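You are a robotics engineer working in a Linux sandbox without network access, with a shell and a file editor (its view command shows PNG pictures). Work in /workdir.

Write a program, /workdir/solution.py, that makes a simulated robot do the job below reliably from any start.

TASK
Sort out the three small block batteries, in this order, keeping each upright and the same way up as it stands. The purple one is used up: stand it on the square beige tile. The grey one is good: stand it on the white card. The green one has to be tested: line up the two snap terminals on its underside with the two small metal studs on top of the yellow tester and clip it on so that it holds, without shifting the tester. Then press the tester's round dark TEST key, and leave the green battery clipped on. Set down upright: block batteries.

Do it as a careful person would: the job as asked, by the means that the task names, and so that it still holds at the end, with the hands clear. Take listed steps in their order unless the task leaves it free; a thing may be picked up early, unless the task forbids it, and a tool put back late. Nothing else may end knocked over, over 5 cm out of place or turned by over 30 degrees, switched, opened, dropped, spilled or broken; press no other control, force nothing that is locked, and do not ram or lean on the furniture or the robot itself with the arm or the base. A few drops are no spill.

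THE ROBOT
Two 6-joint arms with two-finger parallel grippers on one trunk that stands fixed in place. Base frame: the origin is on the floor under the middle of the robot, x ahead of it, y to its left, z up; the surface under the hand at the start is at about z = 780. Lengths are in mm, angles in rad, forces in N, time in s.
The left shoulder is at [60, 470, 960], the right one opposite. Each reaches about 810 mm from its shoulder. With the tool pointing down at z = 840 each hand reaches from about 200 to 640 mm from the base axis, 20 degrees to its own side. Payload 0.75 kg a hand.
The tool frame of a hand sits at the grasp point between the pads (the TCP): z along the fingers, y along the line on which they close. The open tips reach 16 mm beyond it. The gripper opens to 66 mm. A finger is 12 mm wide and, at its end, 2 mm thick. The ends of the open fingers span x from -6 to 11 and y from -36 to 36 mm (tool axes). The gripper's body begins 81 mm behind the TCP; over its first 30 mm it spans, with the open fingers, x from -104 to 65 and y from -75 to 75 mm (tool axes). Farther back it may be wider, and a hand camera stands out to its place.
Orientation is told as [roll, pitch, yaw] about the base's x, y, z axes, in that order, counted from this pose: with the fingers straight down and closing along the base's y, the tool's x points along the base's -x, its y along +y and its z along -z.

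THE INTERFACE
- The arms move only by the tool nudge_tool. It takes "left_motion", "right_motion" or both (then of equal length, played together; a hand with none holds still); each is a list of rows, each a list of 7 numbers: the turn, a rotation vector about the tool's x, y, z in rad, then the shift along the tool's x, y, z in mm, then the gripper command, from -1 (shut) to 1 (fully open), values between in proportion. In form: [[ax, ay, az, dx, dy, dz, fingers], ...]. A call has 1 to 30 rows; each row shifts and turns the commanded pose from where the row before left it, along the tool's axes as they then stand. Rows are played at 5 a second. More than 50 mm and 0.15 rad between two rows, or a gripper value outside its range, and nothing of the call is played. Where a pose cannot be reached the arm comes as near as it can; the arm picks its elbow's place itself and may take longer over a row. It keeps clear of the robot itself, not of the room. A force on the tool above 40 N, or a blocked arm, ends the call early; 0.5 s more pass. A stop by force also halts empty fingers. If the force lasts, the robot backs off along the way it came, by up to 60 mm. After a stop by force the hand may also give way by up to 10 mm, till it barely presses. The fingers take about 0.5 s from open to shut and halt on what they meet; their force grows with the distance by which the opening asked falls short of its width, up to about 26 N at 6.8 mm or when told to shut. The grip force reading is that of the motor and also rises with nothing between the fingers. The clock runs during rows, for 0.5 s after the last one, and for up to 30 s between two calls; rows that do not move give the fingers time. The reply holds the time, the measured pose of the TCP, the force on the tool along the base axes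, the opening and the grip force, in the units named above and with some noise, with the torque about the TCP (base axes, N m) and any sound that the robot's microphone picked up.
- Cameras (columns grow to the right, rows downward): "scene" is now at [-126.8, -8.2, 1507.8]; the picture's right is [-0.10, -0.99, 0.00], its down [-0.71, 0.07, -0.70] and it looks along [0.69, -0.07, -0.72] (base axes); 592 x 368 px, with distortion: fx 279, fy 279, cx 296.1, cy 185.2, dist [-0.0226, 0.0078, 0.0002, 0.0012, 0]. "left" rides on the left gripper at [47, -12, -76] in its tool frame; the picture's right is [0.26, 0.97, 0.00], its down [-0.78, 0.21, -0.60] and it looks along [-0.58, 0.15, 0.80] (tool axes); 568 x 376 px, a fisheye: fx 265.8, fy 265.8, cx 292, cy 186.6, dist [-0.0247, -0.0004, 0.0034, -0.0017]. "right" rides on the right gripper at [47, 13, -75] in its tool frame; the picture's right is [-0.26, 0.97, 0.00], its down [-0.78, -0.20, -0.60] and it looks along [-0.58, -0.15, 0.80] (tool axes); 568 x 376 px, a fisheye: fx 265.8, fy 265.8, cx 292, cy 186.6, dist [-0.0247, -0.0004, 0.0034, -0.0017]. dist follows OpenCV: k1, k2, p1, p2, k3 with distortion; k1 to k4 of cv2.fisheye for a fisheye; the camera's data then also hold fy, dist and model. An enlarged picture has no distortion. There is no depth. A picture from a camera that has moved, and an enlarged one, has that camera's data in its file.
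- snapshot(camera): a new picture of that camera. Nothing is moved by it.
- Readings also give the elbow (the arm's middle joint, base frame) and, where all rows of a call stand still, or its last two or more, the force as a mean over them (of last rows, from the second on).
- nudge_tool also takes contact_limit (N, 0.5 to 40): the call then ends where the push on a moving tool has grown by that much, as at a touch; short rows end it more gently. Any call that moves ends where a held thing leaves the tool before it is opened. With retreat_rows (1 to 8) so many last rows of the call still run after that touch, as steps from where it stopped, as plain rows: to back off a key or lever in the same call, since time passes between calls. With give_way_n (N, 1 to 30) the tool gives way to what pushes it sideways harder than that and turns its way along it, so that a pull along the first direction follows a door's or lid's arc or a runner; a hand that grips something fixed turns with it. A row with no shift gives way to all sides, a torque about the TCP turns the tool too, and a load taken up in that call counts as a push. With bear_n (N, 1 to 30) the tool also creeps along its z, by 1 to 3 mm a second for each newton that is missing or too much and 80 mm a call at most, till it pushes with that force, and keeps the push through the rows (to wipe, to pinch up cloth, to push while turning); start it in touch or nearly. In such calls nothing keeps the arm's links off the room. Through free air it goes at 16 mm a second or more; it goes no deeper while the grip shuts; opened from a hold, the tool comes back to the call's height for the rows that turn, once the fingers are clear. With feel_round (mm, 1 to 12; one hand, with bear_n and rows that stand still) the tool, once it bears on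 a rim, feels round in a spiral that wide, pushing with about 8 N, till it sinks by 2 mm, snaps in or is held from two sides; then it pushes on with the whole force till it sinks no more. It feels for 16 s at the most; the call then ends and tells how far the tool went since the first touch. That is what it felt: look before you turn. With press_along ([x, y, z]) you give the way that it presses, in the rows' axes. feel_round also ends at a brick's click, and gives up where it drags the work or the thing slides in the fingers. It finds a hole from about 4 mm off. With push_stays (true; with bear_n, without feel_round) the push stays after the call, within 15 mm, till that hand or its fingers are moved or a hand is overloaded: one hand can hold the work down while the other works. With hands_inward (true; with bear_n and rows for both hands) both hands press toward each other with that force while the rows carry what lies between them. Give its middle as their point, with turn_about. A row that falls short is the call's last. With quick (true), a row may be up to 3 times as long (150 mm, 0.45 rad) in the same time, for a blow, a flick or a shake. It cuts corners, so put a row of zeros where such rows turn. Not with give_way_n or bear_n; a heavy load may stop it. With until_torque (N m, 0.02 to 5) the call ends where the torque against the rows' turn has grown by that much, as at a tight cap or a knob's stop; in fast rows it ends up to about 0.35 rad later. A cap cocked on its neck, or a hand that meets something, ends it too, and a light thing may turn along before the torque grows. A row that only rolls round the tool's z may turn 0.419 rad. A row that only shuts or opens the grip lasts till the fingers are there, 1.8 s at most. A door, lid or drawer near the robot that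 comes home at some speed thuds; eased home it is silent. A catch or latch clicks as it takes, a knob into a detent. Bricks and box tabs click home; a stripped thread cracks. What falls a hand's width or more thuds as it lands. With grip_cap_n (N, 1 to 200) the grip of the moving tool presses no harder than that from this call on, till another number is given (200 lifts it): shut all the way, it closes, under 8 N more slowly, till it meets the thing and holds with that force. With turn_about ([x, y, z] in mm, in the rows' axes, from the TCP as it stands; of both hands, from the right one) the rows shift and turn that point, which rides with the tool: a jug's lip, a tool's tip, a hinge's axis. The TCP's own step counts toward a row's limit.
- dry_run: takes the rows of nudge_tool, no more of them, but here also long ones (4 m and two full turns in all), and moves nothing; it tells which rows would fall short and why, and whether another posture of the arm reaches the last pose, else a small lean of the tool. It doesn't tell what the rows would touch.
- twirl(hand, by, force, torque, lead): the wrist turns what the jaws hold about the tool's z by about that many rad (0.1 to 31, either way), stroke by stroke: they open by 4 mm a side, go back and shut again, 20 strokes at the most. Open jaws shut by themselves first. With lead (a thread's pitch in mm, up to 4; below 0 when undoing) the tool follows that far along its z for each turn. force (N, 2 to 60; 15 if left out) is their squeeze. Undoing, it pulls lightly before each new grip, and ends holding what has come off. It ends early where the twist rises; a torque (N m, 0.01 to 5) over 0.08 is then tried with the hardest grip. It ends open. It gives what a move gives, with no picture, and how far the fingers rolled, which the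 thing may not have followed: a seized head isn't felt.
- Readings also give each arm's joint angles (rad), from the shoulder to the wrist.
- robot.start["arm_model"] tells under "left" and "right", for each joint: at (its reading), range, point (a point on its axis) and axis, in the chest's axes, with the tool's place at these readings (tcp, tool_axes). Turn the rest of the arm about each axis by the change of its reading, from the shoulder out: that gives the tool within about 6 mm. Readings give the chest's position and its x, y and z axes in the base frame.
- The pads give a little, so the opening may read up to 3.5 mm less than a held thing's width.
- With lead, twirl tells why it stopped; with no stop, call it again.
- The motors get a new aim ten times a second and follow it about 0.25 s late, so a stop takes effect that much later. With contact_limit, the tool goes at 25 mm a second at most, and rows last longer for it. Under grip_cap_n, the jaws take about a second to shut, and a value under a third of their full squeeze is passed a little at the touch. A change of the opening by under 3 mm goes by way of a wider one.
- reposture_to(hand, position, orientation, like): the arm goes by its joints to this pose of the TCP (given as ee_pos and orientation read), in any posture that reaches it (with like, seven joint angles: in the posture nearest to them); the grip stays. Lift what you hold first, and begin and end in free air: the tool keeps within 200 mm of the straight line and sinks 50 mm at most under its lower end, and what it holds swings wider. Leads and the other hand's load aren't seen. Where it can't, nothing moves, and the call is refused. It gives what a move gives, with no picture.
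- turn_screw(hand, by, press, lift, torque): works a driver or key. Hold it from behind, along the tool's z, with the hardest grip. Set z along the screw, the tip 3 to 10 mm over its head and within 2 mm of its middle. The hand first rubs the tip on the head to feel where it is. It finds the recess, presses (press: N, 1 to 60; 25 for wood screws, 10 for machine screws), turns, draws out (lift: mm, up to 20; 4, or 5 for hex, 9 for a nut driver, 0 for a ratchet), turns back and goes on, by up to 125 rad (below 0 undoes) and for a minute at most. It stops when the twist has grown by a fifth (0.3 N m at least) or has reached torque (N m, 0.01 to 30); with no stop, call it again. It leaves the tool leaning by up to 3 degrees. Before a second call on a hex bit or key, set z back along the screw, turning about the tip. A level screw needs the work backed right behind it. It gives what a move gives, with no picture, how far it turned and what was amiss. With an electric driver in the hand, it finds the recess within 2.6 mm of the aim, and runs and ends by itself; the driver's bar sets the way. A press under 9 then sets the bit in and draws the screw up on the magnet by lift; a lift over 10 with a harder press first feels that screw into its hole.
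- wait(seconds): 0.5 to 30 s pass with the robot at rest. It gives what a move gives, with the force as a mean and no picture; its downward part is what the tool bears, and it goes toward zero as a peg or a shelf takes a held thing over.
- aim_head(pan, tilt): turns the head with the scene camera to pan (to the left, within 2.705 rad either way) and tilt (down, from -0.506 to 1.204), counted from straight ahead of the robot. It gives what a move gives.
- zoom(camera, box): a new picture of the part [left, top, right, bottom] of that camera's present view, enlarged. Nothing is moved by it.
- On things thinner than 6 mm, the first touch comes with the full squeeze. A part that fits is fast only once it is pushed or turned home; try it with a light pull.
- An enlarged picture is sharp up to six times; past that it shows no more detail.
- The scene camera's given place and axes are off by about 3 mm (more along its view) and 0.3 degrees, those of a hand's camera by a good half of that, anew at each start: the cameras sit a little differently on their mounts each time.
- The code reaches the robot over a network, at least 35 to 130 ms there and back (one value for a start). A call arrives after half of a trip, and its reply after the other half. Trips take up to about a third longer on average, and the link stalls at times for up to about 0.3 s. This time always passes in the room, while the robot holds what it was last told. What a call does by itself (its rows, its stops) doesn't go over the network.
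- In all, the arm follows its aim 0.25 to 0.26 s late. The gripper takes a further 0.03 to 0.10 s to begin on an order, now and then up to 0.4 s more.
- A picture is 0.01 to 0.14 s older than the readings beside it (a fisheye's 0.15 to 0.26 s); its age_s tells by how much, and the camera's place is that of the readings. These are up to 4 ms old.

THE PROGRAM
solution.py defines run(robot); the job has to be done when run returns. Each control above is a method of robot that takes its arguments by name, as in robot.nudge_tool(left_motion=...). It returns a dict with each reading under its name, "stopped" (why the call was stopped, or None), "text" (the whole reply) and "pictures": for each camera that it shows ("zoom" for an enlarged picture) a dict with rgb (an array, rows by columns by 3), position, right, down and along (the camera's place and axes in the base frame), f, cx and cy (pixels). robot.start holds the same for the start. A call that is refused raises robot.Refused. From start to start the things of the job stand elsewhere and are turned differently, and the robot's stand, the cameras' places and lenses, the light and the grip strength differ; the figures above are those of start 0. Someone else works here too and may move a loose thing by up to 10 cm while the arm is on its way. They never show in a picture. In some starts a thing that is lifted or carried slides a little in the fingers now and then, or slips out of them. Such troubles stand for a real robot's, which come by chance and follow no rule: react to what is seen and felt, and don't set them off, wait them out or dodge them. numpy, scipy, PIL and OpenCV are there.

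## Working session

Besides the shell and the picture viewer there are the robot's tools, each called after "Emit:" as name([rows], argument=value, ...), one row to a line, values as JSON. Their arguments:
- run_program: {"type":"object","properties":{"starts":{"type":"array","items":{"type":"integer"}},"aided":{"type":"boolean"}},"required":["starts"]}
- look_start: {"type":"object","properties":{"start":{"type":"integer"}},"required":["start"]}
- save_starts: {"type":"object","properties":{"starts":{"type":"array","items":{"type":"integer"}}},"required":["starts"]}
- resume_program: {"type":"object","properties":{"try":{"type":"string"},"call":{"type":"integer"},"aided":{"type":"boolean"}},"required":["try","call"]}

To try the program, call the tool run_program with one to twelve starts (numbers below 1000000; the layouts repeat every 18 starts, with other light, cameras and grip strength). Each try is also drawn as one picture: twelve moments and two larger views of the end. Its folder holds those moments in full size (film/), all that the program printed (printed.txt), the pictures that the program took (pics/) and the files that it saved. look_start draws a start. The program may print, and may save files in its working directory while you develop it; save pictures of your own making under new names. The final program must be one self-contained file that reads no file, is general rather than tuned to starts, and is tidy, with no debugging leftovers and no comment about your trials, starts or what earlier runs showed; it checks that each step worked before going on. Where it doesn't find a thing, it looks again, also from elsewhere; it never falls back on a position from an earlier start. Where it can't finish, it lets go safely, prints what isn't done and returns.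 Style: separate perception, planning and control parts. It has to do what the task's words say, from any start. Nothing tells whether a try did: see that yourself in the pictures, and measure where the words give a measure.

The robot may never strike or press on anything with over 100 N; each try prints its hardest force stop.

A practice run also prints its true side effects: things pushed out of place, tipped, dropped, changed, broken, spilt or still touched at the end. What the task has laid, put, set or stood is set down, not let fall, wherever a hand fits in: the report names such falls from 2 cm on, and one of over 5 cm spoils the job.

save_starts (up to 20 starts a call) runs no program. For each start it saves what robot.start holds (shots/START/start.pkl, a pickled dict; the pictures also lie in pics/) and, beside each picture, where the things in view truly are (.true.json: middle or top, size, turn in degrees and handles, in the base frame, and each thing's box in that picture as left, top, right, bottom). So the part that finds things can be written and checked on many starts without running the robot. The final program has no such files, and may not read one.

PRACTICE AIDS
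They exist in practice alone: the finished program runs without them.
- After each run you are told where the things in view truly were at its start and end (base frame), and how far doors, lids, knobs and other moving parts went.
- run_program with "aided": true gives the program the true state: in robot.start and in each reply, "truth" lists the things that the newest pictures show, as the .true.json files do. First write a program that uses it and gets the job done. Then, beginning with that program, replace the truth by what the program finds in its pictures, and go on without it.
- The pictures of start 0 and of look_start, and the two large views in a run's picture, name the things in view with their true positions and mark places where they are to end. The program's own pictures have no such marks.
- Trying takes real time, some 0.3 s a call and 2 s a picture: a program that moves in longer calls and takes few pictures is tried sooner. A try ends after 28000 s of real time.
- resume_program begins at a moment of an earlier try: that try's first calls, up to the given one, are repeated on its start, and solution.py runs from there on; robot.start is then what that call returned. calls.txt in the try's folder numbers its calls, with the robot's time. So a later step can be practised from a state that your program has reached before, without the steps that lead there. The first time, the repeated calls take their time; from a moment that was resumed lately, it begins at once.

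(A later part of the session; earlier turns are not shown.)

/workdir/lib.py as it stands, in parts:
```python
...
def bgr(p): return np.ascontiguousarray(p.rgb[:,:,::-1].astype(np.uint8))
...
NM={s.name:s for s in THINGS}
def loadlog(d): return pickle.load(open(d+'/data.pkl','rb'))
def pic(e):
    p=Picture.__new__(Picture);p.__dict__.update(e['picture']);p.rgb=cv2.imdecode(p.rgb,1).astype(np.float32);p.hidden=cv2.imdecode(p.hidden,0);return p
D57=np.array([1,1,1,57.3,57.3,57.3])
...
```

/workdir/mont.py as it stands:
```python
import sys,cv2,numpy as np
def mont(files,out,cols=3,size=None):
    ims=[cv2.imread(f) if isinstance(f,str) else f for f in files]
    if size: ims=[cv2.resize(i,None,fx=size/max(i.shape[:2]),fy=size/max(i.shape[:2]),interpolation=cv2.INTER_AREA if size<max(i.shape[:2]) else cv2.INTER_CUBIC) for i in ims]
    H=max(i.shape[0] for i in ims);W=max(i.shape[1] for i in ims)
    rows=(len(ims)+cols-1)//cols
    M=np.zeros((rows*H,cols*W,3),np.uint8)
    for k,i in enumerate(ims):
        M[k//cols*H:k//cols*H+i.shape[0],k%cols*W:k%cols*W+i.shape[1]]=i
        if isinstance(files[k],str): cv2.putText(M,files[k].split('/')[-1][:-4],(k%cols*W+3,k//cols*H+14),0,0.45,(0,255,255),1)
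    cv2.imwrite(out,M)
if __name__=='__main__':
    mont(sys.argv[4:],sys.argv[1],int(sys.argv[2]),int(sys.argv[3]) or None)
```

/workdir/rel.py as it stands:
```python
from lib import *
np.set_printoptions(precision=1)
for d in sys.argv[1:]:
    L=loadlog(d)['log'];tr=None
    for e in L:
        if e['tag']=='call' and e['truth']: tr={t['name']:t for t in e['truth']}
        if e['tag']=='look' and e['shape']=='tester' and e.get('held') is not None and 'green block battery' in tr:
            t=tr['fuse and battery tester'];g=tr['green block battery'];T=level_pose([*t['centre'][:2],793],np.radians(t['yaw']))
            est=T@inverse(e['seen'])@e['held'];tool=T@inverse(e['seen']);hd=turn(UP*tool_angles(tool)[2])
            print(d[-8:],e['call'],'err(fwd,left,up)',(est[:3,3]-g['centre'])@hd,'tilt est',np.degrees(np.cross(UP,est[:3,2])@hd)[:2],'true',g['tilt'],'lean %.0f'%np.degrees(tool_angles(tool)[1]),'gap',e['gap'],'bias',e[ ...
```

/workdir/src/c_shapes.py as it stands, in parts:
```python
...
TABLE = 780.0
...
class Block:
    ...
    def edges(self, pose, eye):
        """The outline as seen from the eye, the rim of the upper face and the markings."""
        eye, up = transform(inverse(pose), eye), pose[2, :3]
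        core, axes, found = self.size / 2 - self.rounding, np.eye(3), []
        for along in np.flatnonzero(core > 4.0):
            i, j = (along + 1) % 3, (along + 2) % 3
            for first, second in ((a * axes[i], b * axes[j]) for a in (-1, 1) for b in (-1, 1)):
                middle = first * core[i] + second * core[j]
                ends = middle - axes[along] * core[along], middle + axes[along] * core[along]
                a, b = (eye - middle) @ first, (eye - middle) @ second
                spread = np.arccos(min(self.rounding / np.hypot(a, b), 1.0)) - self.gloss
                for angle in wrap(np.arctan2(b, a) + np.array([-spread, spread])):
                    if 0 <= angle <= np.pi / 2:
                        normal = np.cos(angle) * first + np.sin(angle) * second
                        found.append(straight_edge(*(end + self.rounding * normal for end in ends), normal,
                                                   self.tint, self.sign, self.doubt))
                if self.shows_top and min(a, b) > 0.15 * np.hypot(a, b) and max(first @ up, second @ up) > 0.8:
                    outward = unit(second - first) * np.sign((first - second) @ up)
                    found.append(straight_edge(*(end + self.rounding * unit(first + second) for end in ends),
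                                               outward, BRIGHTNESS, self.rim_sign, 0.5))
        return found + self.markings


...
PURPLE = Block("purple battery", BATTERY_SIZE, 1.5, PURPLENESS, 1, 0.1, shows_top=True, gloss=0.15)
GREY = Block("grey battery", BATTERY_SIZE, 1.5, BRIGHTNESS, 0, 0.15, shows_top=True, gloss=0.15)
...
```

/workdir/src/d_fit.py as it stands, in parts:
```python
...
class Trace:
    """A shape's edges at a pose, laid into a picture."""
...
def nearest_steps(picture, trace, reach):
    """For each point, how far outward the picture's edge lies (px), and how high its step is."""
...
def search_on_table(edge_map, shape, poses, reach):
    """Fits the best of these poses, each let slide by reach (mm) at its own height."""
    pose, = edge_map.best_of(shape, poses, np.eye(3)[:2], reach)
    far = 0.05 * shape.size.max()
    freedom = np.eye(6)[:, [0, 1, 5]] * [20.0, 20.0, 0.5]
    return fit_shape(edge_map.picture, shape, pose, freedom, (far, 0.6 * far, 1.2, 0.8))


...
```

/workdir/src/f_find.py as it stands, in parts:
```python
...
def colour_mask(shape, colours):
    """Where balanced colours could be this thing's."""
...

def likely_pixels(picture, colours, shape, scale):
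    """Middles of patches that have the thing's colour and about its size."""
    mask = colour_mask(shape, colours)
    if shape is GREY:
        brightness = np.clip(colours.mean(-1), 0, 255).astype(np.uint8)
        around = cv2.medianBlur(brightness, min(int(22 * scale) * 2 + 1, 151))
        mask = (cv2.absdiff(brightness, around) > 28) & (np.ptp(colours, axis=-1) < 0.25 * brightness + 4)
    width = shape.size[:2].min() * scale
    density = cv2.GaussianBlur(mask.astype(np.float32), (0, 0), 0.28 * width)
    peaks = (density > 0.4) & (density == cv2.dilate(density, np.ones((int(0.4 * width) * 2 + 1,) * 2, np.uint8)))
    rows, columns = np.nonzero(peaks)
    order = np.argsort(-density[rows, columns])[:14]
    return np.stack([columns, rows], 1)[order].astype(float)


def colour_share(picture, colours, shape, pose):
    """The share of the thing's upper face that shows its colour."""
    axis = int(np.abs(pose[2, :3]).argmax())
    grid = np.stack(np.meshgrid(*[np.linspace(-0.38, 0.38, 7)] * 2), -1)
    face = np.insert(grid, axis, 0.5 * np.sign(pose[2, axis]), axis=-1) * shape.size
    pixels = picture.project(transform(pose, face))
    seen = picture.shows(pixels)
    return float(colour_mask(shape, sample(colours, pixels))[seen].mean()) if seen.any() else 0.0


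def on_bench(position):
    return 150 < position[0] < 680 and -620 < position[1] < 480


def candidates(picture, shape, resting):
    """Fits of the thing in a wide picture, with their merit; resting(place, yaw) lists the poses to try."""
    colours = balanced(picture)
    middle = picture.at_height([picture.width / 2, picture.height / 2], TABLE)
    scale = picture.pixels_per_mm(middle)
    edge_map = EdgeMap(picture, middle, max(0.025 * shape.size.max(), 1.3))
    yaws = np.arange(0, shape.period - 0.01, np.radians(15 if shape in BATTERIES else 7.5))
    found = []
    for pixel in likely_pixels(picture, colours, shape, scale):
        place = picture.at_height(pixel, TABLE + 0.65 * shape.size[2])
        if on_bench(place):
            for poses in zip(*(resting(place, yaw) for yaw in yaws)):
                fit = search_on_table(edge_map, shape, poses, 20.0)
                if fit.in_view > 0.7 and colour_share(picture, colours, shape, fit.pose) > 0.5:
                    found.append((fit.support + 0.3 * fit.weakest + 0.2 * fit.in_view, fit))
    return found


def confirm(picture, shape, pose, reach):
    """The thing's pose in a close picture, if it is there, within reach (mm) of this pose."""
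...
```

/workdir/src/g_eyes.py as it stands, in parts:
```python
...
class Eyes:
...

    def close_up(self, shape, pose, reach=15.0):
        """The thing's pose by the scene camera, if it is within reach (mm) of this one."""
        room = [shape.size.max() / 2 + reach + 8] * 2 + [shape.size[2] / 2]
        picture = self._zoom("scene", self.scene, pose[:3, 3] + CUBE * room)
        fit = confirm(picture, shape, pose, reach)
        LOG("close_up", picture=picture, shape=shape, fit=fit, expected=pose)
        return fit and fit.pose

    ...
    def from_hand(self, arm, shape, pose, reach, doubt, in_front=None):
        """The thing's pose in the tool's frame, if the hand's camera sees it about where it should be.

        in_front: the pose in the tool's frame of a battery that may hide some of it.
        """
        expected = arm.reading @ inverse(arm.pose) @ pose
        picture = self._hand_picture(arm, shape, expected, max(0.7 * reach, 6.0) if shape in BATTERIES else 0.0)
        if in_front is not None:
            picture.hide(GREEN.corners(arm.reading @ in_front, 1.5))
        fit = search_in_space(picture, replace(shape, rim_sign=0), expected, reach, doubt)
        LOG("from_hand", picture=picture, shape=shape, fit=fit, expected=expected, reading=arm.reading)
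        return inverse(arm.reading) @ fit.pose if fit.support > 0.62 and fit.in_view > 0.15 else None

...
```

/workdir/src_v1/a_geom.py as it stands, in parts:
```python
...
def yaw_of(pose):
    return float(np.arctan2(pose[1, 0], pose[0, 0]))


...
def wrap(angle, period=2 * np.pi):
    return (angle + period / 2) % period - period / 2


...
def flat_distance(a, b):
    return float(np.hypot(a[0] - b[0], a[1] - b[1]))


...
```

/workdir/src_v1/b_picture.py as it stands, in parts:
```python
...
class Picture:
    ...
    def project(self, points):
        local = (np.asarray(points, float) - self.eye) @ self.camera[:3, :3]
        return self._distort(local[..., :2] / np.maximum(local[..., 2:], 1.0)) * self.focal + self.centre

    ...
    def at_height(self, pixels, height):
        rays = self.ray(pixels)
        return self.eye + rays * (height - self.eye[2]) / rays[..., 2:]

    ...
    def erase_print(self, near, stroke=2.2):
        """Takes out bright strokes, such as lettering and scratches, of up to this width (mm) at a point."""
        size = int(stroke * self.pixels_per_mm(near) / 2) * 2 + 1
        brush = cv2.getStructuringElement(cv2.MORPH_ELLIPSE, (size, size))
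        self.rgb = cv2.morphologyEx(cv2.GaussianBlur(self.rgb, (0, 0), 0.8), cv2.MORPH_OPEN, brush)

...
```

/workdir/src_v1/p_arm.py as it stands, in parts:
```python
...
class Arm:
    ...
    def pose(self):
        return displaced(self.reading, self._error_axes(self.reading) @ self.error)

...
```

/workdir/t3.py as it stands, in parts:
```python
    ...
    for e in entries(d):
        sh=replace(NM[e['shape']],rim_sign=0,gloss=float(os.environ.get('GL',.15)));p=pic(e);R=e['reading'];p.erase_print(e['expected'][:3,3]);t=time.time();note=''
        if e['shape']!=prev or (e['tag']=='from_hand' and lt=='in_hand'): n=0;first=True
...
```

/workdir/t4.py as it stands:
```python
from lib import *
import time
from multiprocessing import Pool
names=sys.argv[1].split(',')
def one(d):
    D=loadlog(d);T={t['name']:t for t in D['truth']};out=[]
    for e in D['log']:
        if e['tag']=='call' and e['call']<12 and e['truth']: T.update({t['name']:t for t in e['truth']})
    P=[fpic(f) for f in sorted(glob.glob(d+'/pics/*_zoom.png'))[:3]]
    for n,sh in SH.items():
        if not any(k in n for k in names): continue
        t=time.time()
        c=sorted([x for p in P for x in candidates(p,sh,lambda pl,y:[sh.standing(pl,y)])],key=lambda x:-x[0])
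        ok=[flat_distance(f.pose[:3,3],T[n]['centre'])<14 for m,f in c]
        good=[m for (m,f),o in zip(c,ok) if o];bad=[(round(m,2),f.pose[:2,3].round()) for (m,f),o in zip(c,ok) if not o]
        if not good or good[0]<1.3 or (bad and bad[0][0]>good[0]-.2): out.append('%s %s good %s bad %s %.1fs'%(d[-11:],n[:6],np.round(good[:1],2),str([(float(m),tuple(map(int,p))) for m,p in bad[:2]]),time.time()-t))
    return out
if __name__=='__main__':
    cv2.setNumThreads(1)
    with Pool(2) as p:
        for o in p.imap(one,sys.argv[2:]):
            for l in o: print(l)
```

View /workdir/pics/m.png

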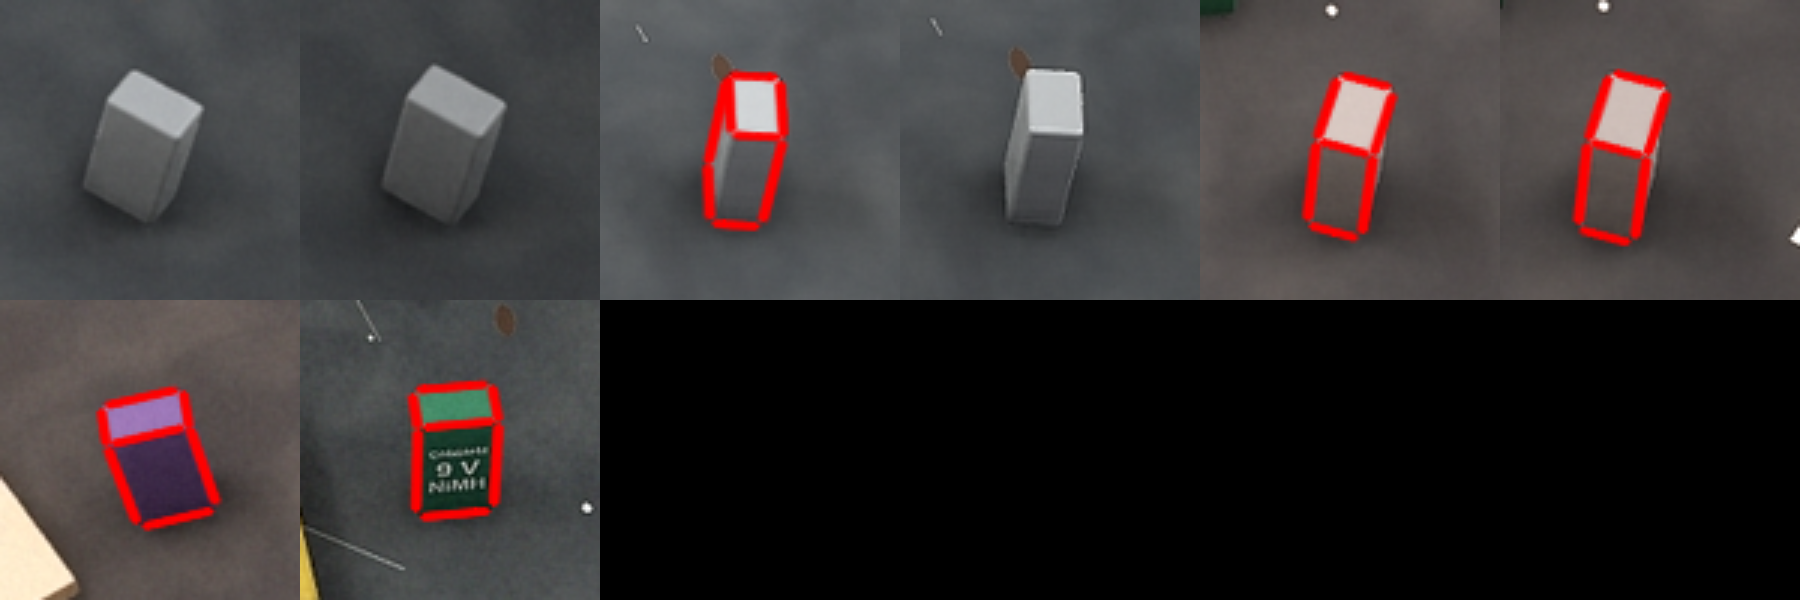

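```bash
cd /workdir && python3 - <<'E'
s=open('src/f_find.py').read()
a=s.index('def likely_pixels');b=s.index('def colour_share')
s=s[:a]+'''def on_bench(places):
    return (places[..., 0] > 130) & (places[..., 0] < 700) & (places[..., 1] > -640) & (places[..., 1] < 500)


def likely_places(picture, colours, shape, scale):
    """Where on the bench patches have the thing's colour and about its size, the most compact first."""
    mask = colour_mask(shape, colours)
    if shape is GREY:
        brightness = np.clip(colours.mean(-1), 0, 255).astype(np.uint8)
        around = cv2.medianBlur(brightness, min(int(22 * scale) * 2 + 1, 151))
        mask = (cv2.absdiff(brightness, around) > 24) & (np.ptp(colours, axis=-1) < 0.25 * brightness + 4)
    width = shape.size[:2].min() * scale
    density, wider = (cv2.GaussianBlur(mask.astype(np.float32), (0, 0), share * width) for share in (0.28, 1.0))
    peaks = (density > 0.4) & (density == cv2.dilate(density, np.ones((int(0.5 * width) * 2 + 1,) * 2, np.uint8)))
    rows, columns = np.nonzero(peaks)
    order = np.argsort((wider - density)[rows, columns])
    places = picture.at_height(np.stack([columns, rows], 1)[order], TABLE + 0.65 * shape.size[2])
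    chosen = []
    for place in places[on_bench(places)]:
        if all(flat_distance(place, other) > 14 for other in chosen):
            chosen.append(place)
    return chosen[:20]


'''+s[b:]
a=s.index('def on_bench(position)');b=s.index('def candidates')
s=s[:a]+s[b:]
s=s.replace('''    for pixel in likely_pixels(picture, colours, shape, scale):
        place = picture.at_height(pixel, TABLE + 0.65 * shape.size[2])
        if on_bench(place):
            for poses in zip(*(resting(place, yaw) for yaw in yaws)):
                fit = search_on_table(edge_map, shape, poses, 20.0)
                if fit.in_view > 0.7 and colour_share(picture, colours, shape, fit.pose) > 0.5:
                    found.append((fit.support + 0.3 * fit.weakest + 0.2 * fit.in_view, fit))
''','''    for place in likely_places(picture, colours, shape, scale):
        for poses in zip(*(resting(place, yaw) for yaw in yaws)):
            fit = search_on_table(edge_map, shape, poses, 20.0)
            if fit.in_view > 0.7 and colour_share(picture, colours, shape, fit.pose) > 0.5:
                found.append((fit.support + 0.3 * fit.weakest + 0.2 * fit.in_view, fit))
''')
open('src/f_find.py','w').write(s)
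E
cat > t6.py <<'E'
from lib import *
from collections import defaultdict
R=defaultdict(list)
for d in sys.argv[1:]:
    T={}
    for e in loadlog(d)['log']:
        if e['tag']=='call' and e['truth']: T.update({t['name']:t for t in e['truth']})
        if e['tag']=='close_up' and e['fit'] and 'battery' in e['shape']:
            p=pic(e);t=T[e['shape'].replace(' ',' block ')]
            if flat_distance(t['centre'],e['fit']['pose'][:3,3])>12: continue
            for g in (0,.15):
              for er in (0,1):
                p=pic(e)
                if er: p.erase_print(e['expected'][:3,3])
                sh=NM[e['shape']];old=sh.gloss;sh.gloss=g
                f=confirm(p,sh,e['expected'],15.);sh.gloss=old
                R[e['shape'],g,er].append((f.support,f.weakest,np.degrees(abs(wrap(yaw_of(f.pose)-np.radians(t['yaw']),np.pi)))) if f else (0,0,0))
for k in sorted(R): a=np.array(R[k]);print(k,len(a),'mean',a.mean(0),'min',a.min(0)[:2],'maxyaw',a[:,2].max().round(1))
E
OMP_NUM_THREADS=1 python3 t6.py runs/013*;  OMP_NUM_THREADS=1 python3 t4.py grey,purple,green,tile,card,tester runs/011* runs/012_start{8,9,10} runs/013*
```

```text
('green battery', 0, 0) 51 mean [0.99 0.94 1.53] min [0.78 0.13] maxyaw 3.1
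('green battery', 0, 1) 51 mean [0.98 0.85 1.42] min [0.79 0.2 ] maxyaw 3.4
('green battery', 0.15, 0) 51 mean [1.   0.98 1.21] min [0.89 0.47] maxyaw 2.9
('green battery', 0.15, 1) 51 mean [0.99 0.93 1.17] min [0.89 0.47] maxyaw 3.2
('grey battery', 0, 0) 49 mean [0.98 0.79 1.68] min [0.9 0. ] maxyaw 7.5
('grey battery', 0, 1) 49 mean [0.97 0.75 1.36] min [0.82 0.09] maxyaw 6.7
('grey battery', 0.15, 0) 49 mean [0.98 0.8  1.48] min [0.92 0.09] maxyaw 7.3
('grey battery', 0.15, 1) 49 mean [0.97 0.75 1.26] min [0.89 0.09] maxyaw 6.6
('purple battery', 0, 0) 51 mean [0.94 0.53 1.41] min [0.73 0.  ] maxyaw 3.0
('purple battery', 0, 1) 51 mean [0.96 0.8  1.87] min [0.76 0.  ] maxyaw 5.3
('purple battery', 0.15, 0) 51 mean [0.95 0.59 1.26] min [0.73 0.  ] maxyaw 2.8
('purple battery', 0.15, 1) 51 mean [0.97 0.83 1.67] min [0.8 0. ] maxyaw 5.0
/011_start1 grey b good [1.22] bad [(0.8, (560, 174)), (0.69, (552, -399))] 6.0s
/011_start1 green  good [1.26] bad [] 0.7s
/011_start6 fuse a good [1.28] bad [] 0.8s
013_start11 purple good [1.14] bad [] 0.4s
013_start17 green  good [1.14] bad [] 0.7s
013_start19 grey b good [1.27] bad [(0.77, (562, 179)), (0.73, (562, 179))] 6.5s
```

```bash
cd /workdir && sed -i 's/outward, BRIGHTNESS, self.rim_sign, 0.5))/outward, BRIGHTNESS, 0, 0.5))/; /rim_sign: int = 1/d' src/c_shapes.py && sed -i 's/replace(shape, rim_sign=0)/shape/' src/g_eyes.py && sed -i 's/rim_sign=0,//' t3.py && OMP_NUM_THREADS=1 python3 t6.py runs/013* | grep "0.15";  OMP_NUM_THREADS=1 python3 t4.py grey,purple,green runs/011* runs/012_start{8,9,10} runs/013*; ls runs/012_start7/pics | tail -12; tail -5 runs/012_start7/calls.txt; python3 showm.py 6 320 012_start7:100-125
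```

```text
('green battery', 0.15, 0) 51 mean [1.   0.97 1.21] min [0.89 0.47] maxyaw 2.9
('green battery', 0.15, 1) 51 mean [0.99 0.93 1.17] min [0.89 0.47] maxyaw 3.2
('grey battery', 0.15, 0) 49 mean [0.98 0.8  1.48] min [0.92 0.09] maxyaw 7.3
('grey battery', 0.15, 1) 49 mean [0.97 0.75 1.26] min [0.89 0.09] maxyaw 6.6
('purple battery', 0.15, 0) 51 mean [0.95 0.63 1.26] min [0.74 0.03] maxyaw 2.8
('purple battery', 0.15, 1) 51 mean [0.97 0.81 1.67] min [0.81 0.09] maxyaw 5.0
/011_start1 grey b good [1.22] bad [(0.76, (560, 174)), (0.68, (555, -388))] 6.7s
/011_start1 green  good [1.26] bad [] 0.8s
013_start11 purple good [1.14] bad [] 0.3s
013_start17 green  good [1.14] bad [] 0.7s
013_start19 grey b good [1.27] bad [(0.85, (554, -414)), (0.78, (562, 179))] 6.4s
188_zoom.json
188_zoom.png
189_zoom.json
189_zoom.png
190_zoom.json
190_zoom.png
191_zoom.json
191_zoom.png
192_zoom.json
192_zoom.png
193_zoom.json
193_zoom.png
173 133.2 s zoom
174 135.6 s zoom
175 135.8 s zoom
176 136.0 s zoom
177 136.2 s zoom
17
```

View /workdir/pics/m.png

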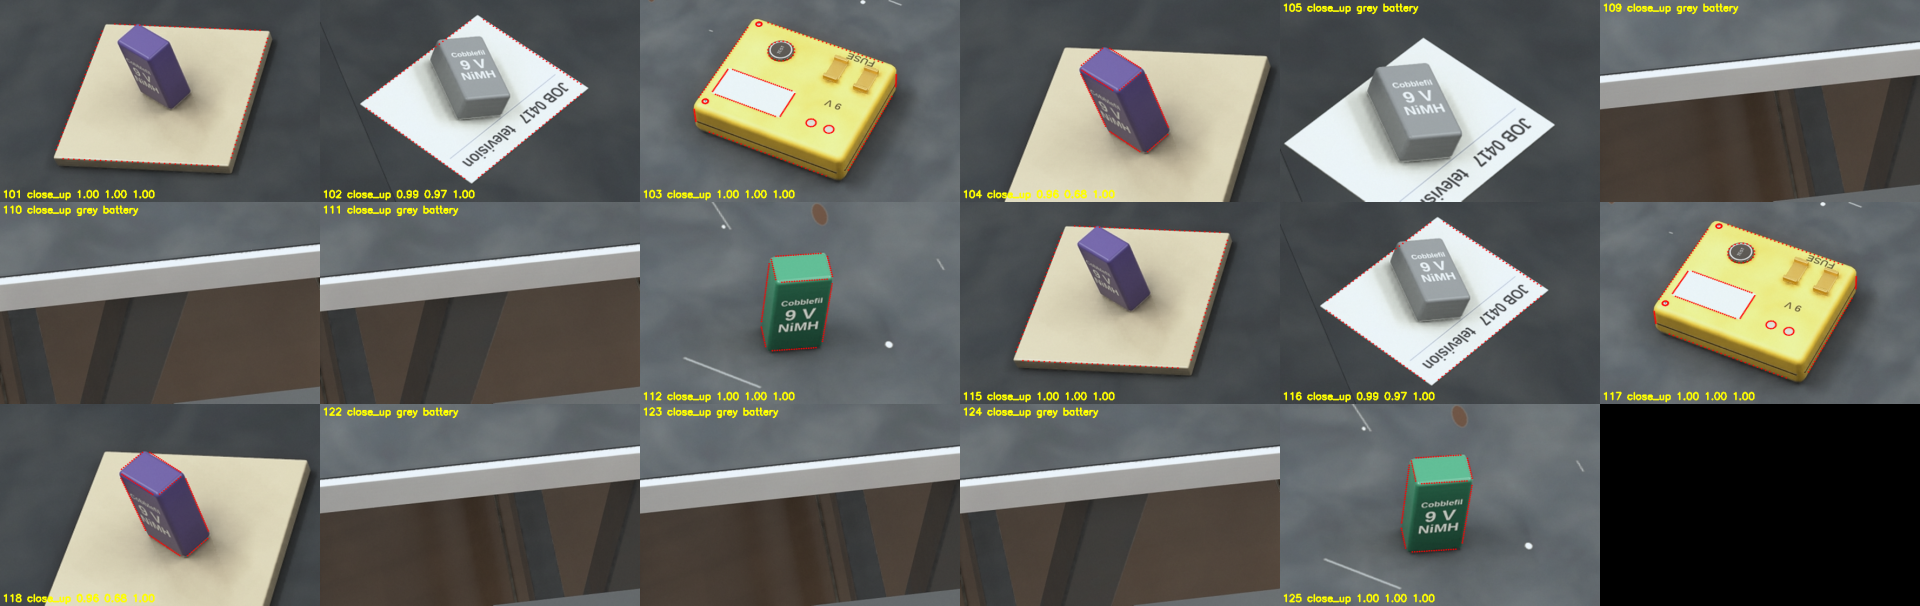

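```bash
cd /workdir && cat > t7.py <<'E'
from lib import *
ims=[]
def drawgood(p,sh,f):
    im=bgr(p);t=Trace(p,sh,f.pose);tol=.3+.012*sh.size.max();o,s=nearest_steps(p,t,1.4*tol);g=(s>6)&(np.abs(o)<np.maximum(tol*t.scales,1.3))
    for u,k in zip(t.pixels,g): cv2.circle(im,tuple(int(v) for v in u*16),14,(0,255,0) if k else (0,0,255),-1,cv2.LINE_AA,4)
    c=p.project(f.pose[:3,3]).astype(int);return im[max(c[1]-110,0):c[1]+110,max(c[0]-110,0):c[0]+110]
if __name__=='__main__':
  for d in sys.argv[1:]:
    n=0
    for e in loadlog(d)['log']:
        if e['tag']=='close_up' and e['fit'] and 'purple' in e['shape'] and e['fit']['support']<.9 and n<1:
            n+=1;ims.append(drawgood(pic(e),PURPLE,confirm(pic(e),PURPLE,e['expected'],15.)))
  mont(ims,'pics/m.png',4,440)
E
python3 t7.py runs/013*
```

```text
(no output)
```

View /workdir/pics/m.png

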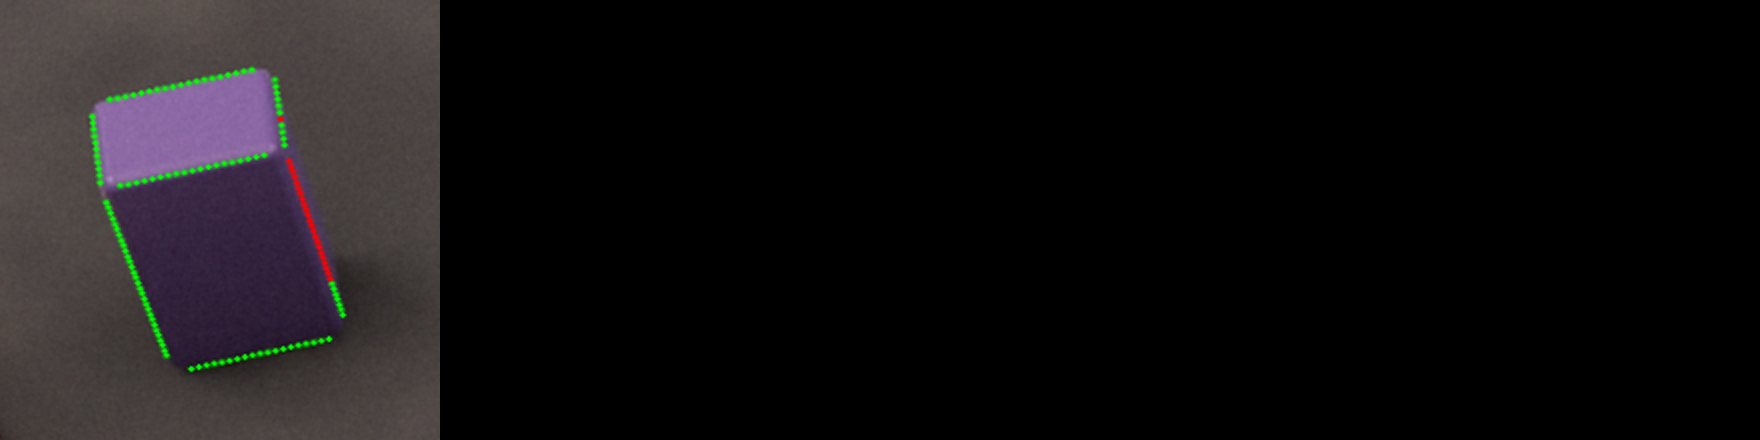

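```bash
cd /workdir && sed -i "s/and e\['fit'\]\['support'\]<.9 and n<1:/and n<1 and confirm(pic(e),PURPLE,e['expected'],15.).support<.92:/; s/'pics\/m.png',4,440/'pics\/m.png',6,300/" t7.py && python3 t7.py runs/013*
```

```text
(no output)
```

View /workdir/pics/m.png

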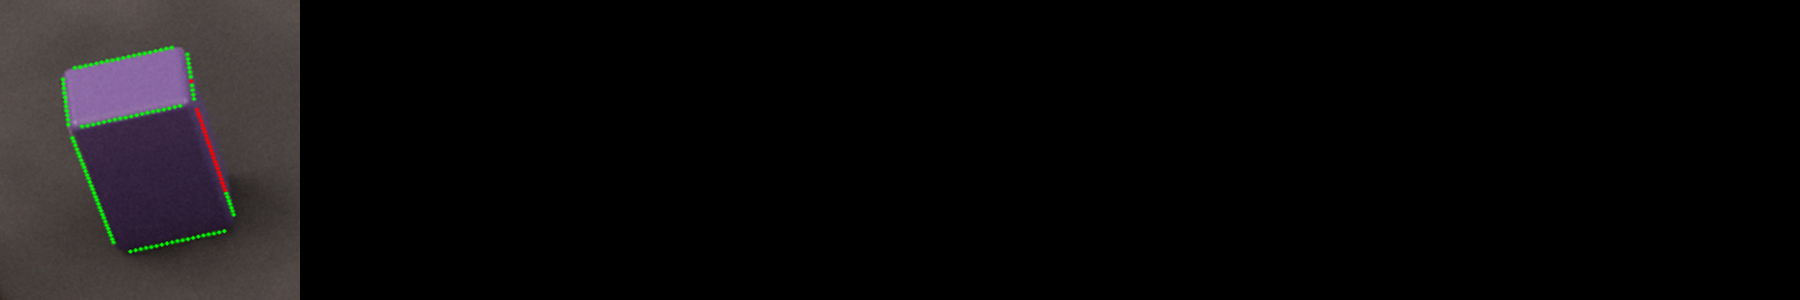

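```bash
cd /workdir && python3 - <<'E'
from lib import *
np.set_printoptions(precision=1)
for d in ('19','15','17'):
    L=loadlog('runs/013_start'+d)['log'];k=[e['call'] for e in L if e['tag']=='key'][0];last=None
    for e in L:
        if k-16<=e['call']<=k:
            if e['tag']=='look': print(d,e['call'],'look',e['error']*D57)
            if e['tag']=='send': last=e
            if e['tag']=='call' and e['truth']: now=[t['now'] for t in e['truth'] if 'test key' in t['name']]
            if e['tag']=='press': print(d,e['call'],e['miss'][:3],e['pushing'],last['force'],'click' in last['text'])
E
python3 rel.py runs/013* | awk '{k=$1; a[k]=$0} END{for(k in a) print a[k]}' | cut -c1-130 | sort
```

```text
19 168 look [-3.2  9.  -9.5  3.7  2.1 -2.2]
19 170 [-1.2  1.3  7.8] 0.0 [-4.4  7.3  3.9] False
19 171 [-0.6 -0.2  5. ] 0.0 [-5.1  8.7  4.2] False
19 172 [ 0.9 -0.9  3.3] 0.0 [ 3.2 -4.8  4.5] False
19 173 [ 0.2 -0.1  1.2] 0.0 [-6.7 11.2  2. ] False
19 174 [-0.1 -0.1  0.9] 0.0 [ 2.8 -4.4  5.3] False
19 175 [-1.4  1.4 -4.7] 2.0 [-4.3  7.6  2.2] False
19 176 [-1.2 -0.2 -4.8] 0.0 [ 1.6 -0.6  6. ] False
19 177 [-1.3 -0.2 -6.3] 2.0 [ 2.  -2.9  8.9] True
19 178 [-1.2 -0.2 -6.4] 0.0 [ 0.9 -3.9 11.5] False
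19 179 [-1.2 -0.2 -6.4] 2.0 [-1.9  0.5 10.7] False
19 180 [-1.1 -0.2 -6.5] 4.0 [ 0.4 -2.  14.7] False
19 181 [-1.  -0.2 -6.6] 6.0 [ 1.5 -4.3 16.3] False
15 190 look [ -4.7 -12.4  -2.7   1.3   5.    1. ]
15 192 [-0.3 -0.1  9.7] 0.0 [-4.8 -4.4  3.1] False
15 193 [-0.4 -0.6  7.5] 0.0 [-4.2 -4.7  3.3] False
15 194 [-0.1 -0.7  5.2] 0.0 [-8.7 -9.3  3. ] False
15 195 [1.  1.3 2.9] 0.0 [2.9 3.1 3.2] False
15 196 [-0.2  0.4  0.1] 0.0 [4.9 5.6 2.9] False
15 197 [-0.1  0.  -0.1] 0.0 [-3.7 -3.6  2.9] False
15 198 [-0.4 -1.8 -1.9] 2.0 [1.2 2.6 5. ] False
15 199 [-0.2 -1.3 -4.3] 0.0 [ 0.6 -1.1  7.7] True
15 200 [-0.1 -1.2 -4.4] 0.0 [-3.6 -7.5  9.3] False
15 201 [ 0.  -1.  -4.5] 2.0 [-5.5 -8.3 11.4] False
15 202 [ 0.  -0.8 -4.6] 4.0 [ 2.2  0.6 15.2] False
15 203 [-0.1 -0.8 -4.6] 6.0 [-1.  -3.2 14.9] False
17 162 look [ 0.7  3.2  3.1  2.1 -2.8 -0.1]
17 166 look [ 0.9  1.7  3.6  2.1 -2.7 -0.5]
17 168 [-0.1  0.4 10. ] 0.0 [5.4 4.3 4.5] False
17 169 [-0.7  0.2  7.9] 0.0 [-4.4 -4.5  3.8] False
17 170 [-0.2 -1.1  5.6] 0.0 [-9.6 -8.6  2.6] False
17 171 [0.3 0.8 5.3] 0.0 [1.8 0.2 4.9] False
17 172 [-1.   0.3  2.1] 2.0 [3.7 4.2 5. ] False
17 173 [-0.7 -0.1  0.2] 0.0 [-5.6 -3.6  5.3] True
17 174 [ 0.1 -0.2  0. ] 0.0 [-4.7 -2.2  6.5] False
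17 175 [0.6 0.  0. ] 2.0 [-6.  -2.9  8.8] False
17 176 [ 0.6 -0.1 -0.1] 4.0 [ 0.3  2.5 12.9] False
17 177 [ 0.5  0.1 -0.1] 6.0 [-4.8 -5.4 13. ] False
3_start7 138 err(fwd,left,up) [ 1.1  0.1 -1. ] tilt est [0.4 0. ] true 2 lean -11 gap 16.2 bias [-0.   7.6 -2.7  0.1 -2.3 -0.2]
_start11 139 err(fwd,left,up) [ 0.7 -0.2 -0.6] tilt est [-0.2 -0.2] true 1 lean -0 gap 24.9 bias [-1.1  8.2 -2.5  1.5 -2.1 -0.2]
_start12 137 err(fwd,left,up) [ 1.1  0.5 -0.3] tilt est [0.2 0.4] true 1 lean -17 gap 24.9 bias [ 5.1 -2.6 -1.3 -0.   0.7  1.6]
_start13 141 err(fwd,left,up) [ 1.3 -0.8 -1.7] tilt est [ 0.1 -0.3] true 1 lean -0 gap 25.0 bias [-7.  -8.5  2.6  4.7  1.3 -5.3]
_start15 159 err(fwd,left,up) [-0.8  0.1  0.4] tilt est [0.5 0. ] true 3 lean -1 gap 15.8 bias [ -3.3 -10.8  -2.9   0.6   4.4   1.
_start16 140 err(fwd,left,up) [ 2.1 -1.  -3.4] tilt est [0.7 2.9] true 1 lean 0 gap 16.0 bias [ 3.3 -1.2 -3.4 -0.3  0.7  2.8]
_start17 140 err(fwd,left,up) [ 0.3  0.3 -0.4] tilt est [0.1 0.3] true 2 lean -6 gap 15.9 bias [ 1.1  6.2  0.1  2.8 -2.3  0.5]
_start18 152 err(fwd,left,up) [ 1.6  0.1 -0.6] tilt est [0.1 0. ] true 1 lean -19 gap 24.8 bias [ 4.  -0.6 -4.9 -3.   0.9  1. ]
_start19 138 err(fwd,left,up) [ 1.1  0.1 -0.1] tilt est [ 0.3 -0.3] true 1 lean -27 gap 15.9 bias [ 4.1  2.4 -5.1 -2.2  0.9  3.1]
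_start20 146 err(fwd,left,up) [ 0.9 -0.4 -1.6] tilt est [0.2 0.5] true 2 lean -1 gap 16.0 bias [-5.8 -3.5 -4.  -2.7  2.   0.7]
```

```bash
cd /workdir && python3 - <<'E'
from lib import *
D=loadlog('runs/013_start19');m=D['model']['right'];print(np.array(m['range']).T,m['at'],np.array(m['axis']).round(2).tolist())
J=np.array([e['joints'] for d in glob.glob('runs/013*') for e in loadlog(d)['log'] if e['tag']=='send'])
print(J.min(0),J.max(0))
print([e for e in D['log'] if e['tag']=='call' and e['name']=='zoom'][0].keys())
E
cat src/dev_exp2.py; sed -n 1,25p src/dev_exp1.py; cat runs/013_start19/pics/0{17,18,19}*.json | head -c 900; ls runs/013_start19/pics | sed -n 20,50p | tr '\n' ' '
```

```text
[[-3.05 -1.82  0.    0.03 -3.05 -1.83 -3.05]
 [ 3.05  1.22  0.    3.11  3.05  2.2   3.05]] [0.88698, 0.19495, 0.0, 1.34355, 0.00122, 1.61286, 0.88383] [[0.0, 0.0, 1.0], [-0.78, 0.63, 0.0], [0.0, 0.0, 0.0], [-0.78, 0.63, 0.0], [0.63, 0.77, 0.03], [-0.78, 0.63, 0.0], [-0.01, -0.01, -1.0]]
[-0.5  -0.36  0.45 -0.41  0.33 -1.44] [1.12 1.1  2.56 0.57 1.64 1.56]
dict_keys(['tag', 'call', 'name', 't', 'extra', 'truth', 'kw'])

def run(robot):
    a=Arm(robot,'right');a.move(tool_pose([330,20,900],[0,0,1.2]),tolerance=20)
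    for j,st,n in((2,2.0,12),(1,4.0,15),(3,1.5,8),(0,1.5,8)):
        for sg in(1,-1,1):
            out=[];q0=a.joints.copy();a0=a.aim.copy()
            for k in range(n):
                e=np.zeros(6);e[j]=sg*st*1e-3;a._send([a.aim+e]);out.append((a.joints-q0)*1e3)
            a.rest(2);out.append((a.joints-q0)*1e3);out=np.array(out)
            print(j,sg,st,out[:,j],'others',np.abs(out).max(0))
    for k in range(6): a.rest();print(a.joints*1e3,a.reading[:3,3],a.reply['right_orientation'],a.reply['right_joint angles'],a.force)

def park(arm):
    sg=1 if arm.side=='left' else -1
    if arm.pose[2,3]<930: arm.move(shifted(arm.pose,UP*(940-arm.pose[2,3])),tolerance=20)
    arm.move(tool_pose([330,600*sg,1000],[0,0,0]),tolerance=20)
def look(eyes,arm,shape,pose,reach=22,held=None):
    arm.rest();seen=eyes.from_hand(arm,shape,pose,reach,held)
    if seen is None: raise Trouble('not seen '+shape.name)
    arm.locate(pose@inverse(seen));LOG('look',arm=arm,shape=shape,error=arm.error.copy(),seen=seen);return seen
def feel(eyes,arm,shape,held):
    arm.rest();h=eyes.in_hand(arm,shape,held)
    if h is None: raise Trouble('lost %s %.1f'%(shape.name,arm.gap))
    d=difference(held,h)*[1,1,1,57,57,57]
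    if np.abs(d).max()>2.5: print(' slid',_N,d)
    LOG('held',held=h,shape=shape);return h
def pick(eyes,arm,shape,world,goals):
    pose=world[shape];others={s:p for s,p in world.items() if s is not shape}
    g=plan_grasp(arm.kin,pose,goals,others);tool=pose@inverse(g.held)
    print('grasp',shape.name,np.degrees(arm.kin.angles(tool))[1:],np.degrees(arm.kin.angles(g.goal@inverse(g.held)))[2:],g.width,g.gap)
    arm.opening=g.gap
    arm.move(shifted(tool,UP*90),tolerance=20);arm.move(shifted(tool,UP*HOVER))
    look(eyes,arm,shape,pose)
    arm.move(shifted(tool,UP*34),tolerance=2);look(eyes,arm,shape,pose,8)
    arm.move(tool,step=10,tolerance=2);seen=look(eyes,arm,shape,pose,8)
    arm.open_to(0)
{"position": [301.0, 216.5, 954.4], "right": [0.6182, 0.786, 0.0137], "down": [0.6176, -0.4964, 0.6101], "along": [0.4863, -0.3686, -0.7922], "f": 265.8, "cx": 292.0, "cy": 186.6, "fy": 265.8, "dist": [-0.0247, -0.0004, 0.0034, -0.0017], "model": "fisheye", "age_s": 0.209}011_zoom.png 012_zoom.json 012_zoom.png 013_zoom.json 013_zoom.png 015_zoom.json 015_zoom.png 019_left.json 019_left.png 020_zoom.json 020_zoom.png 023_left.json 023_left.png 024_zoom.json 024_zoom.png 030_left.json 030_left.png 031_zoom.json 031_zoom.png 033_left.json 033_left.png 034_zoom.json 034_zoom.png 039_left.json 039_left.png 040_zoom.json 040_zoom.png 043_left.json 043_left.png 044_zoom.json 044_zoom.png cat: 'runs/013_start19/pics/017*.json': No such file or directory
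cat: 'runs/013_start19/pics/018*.json': No such file or directory
```

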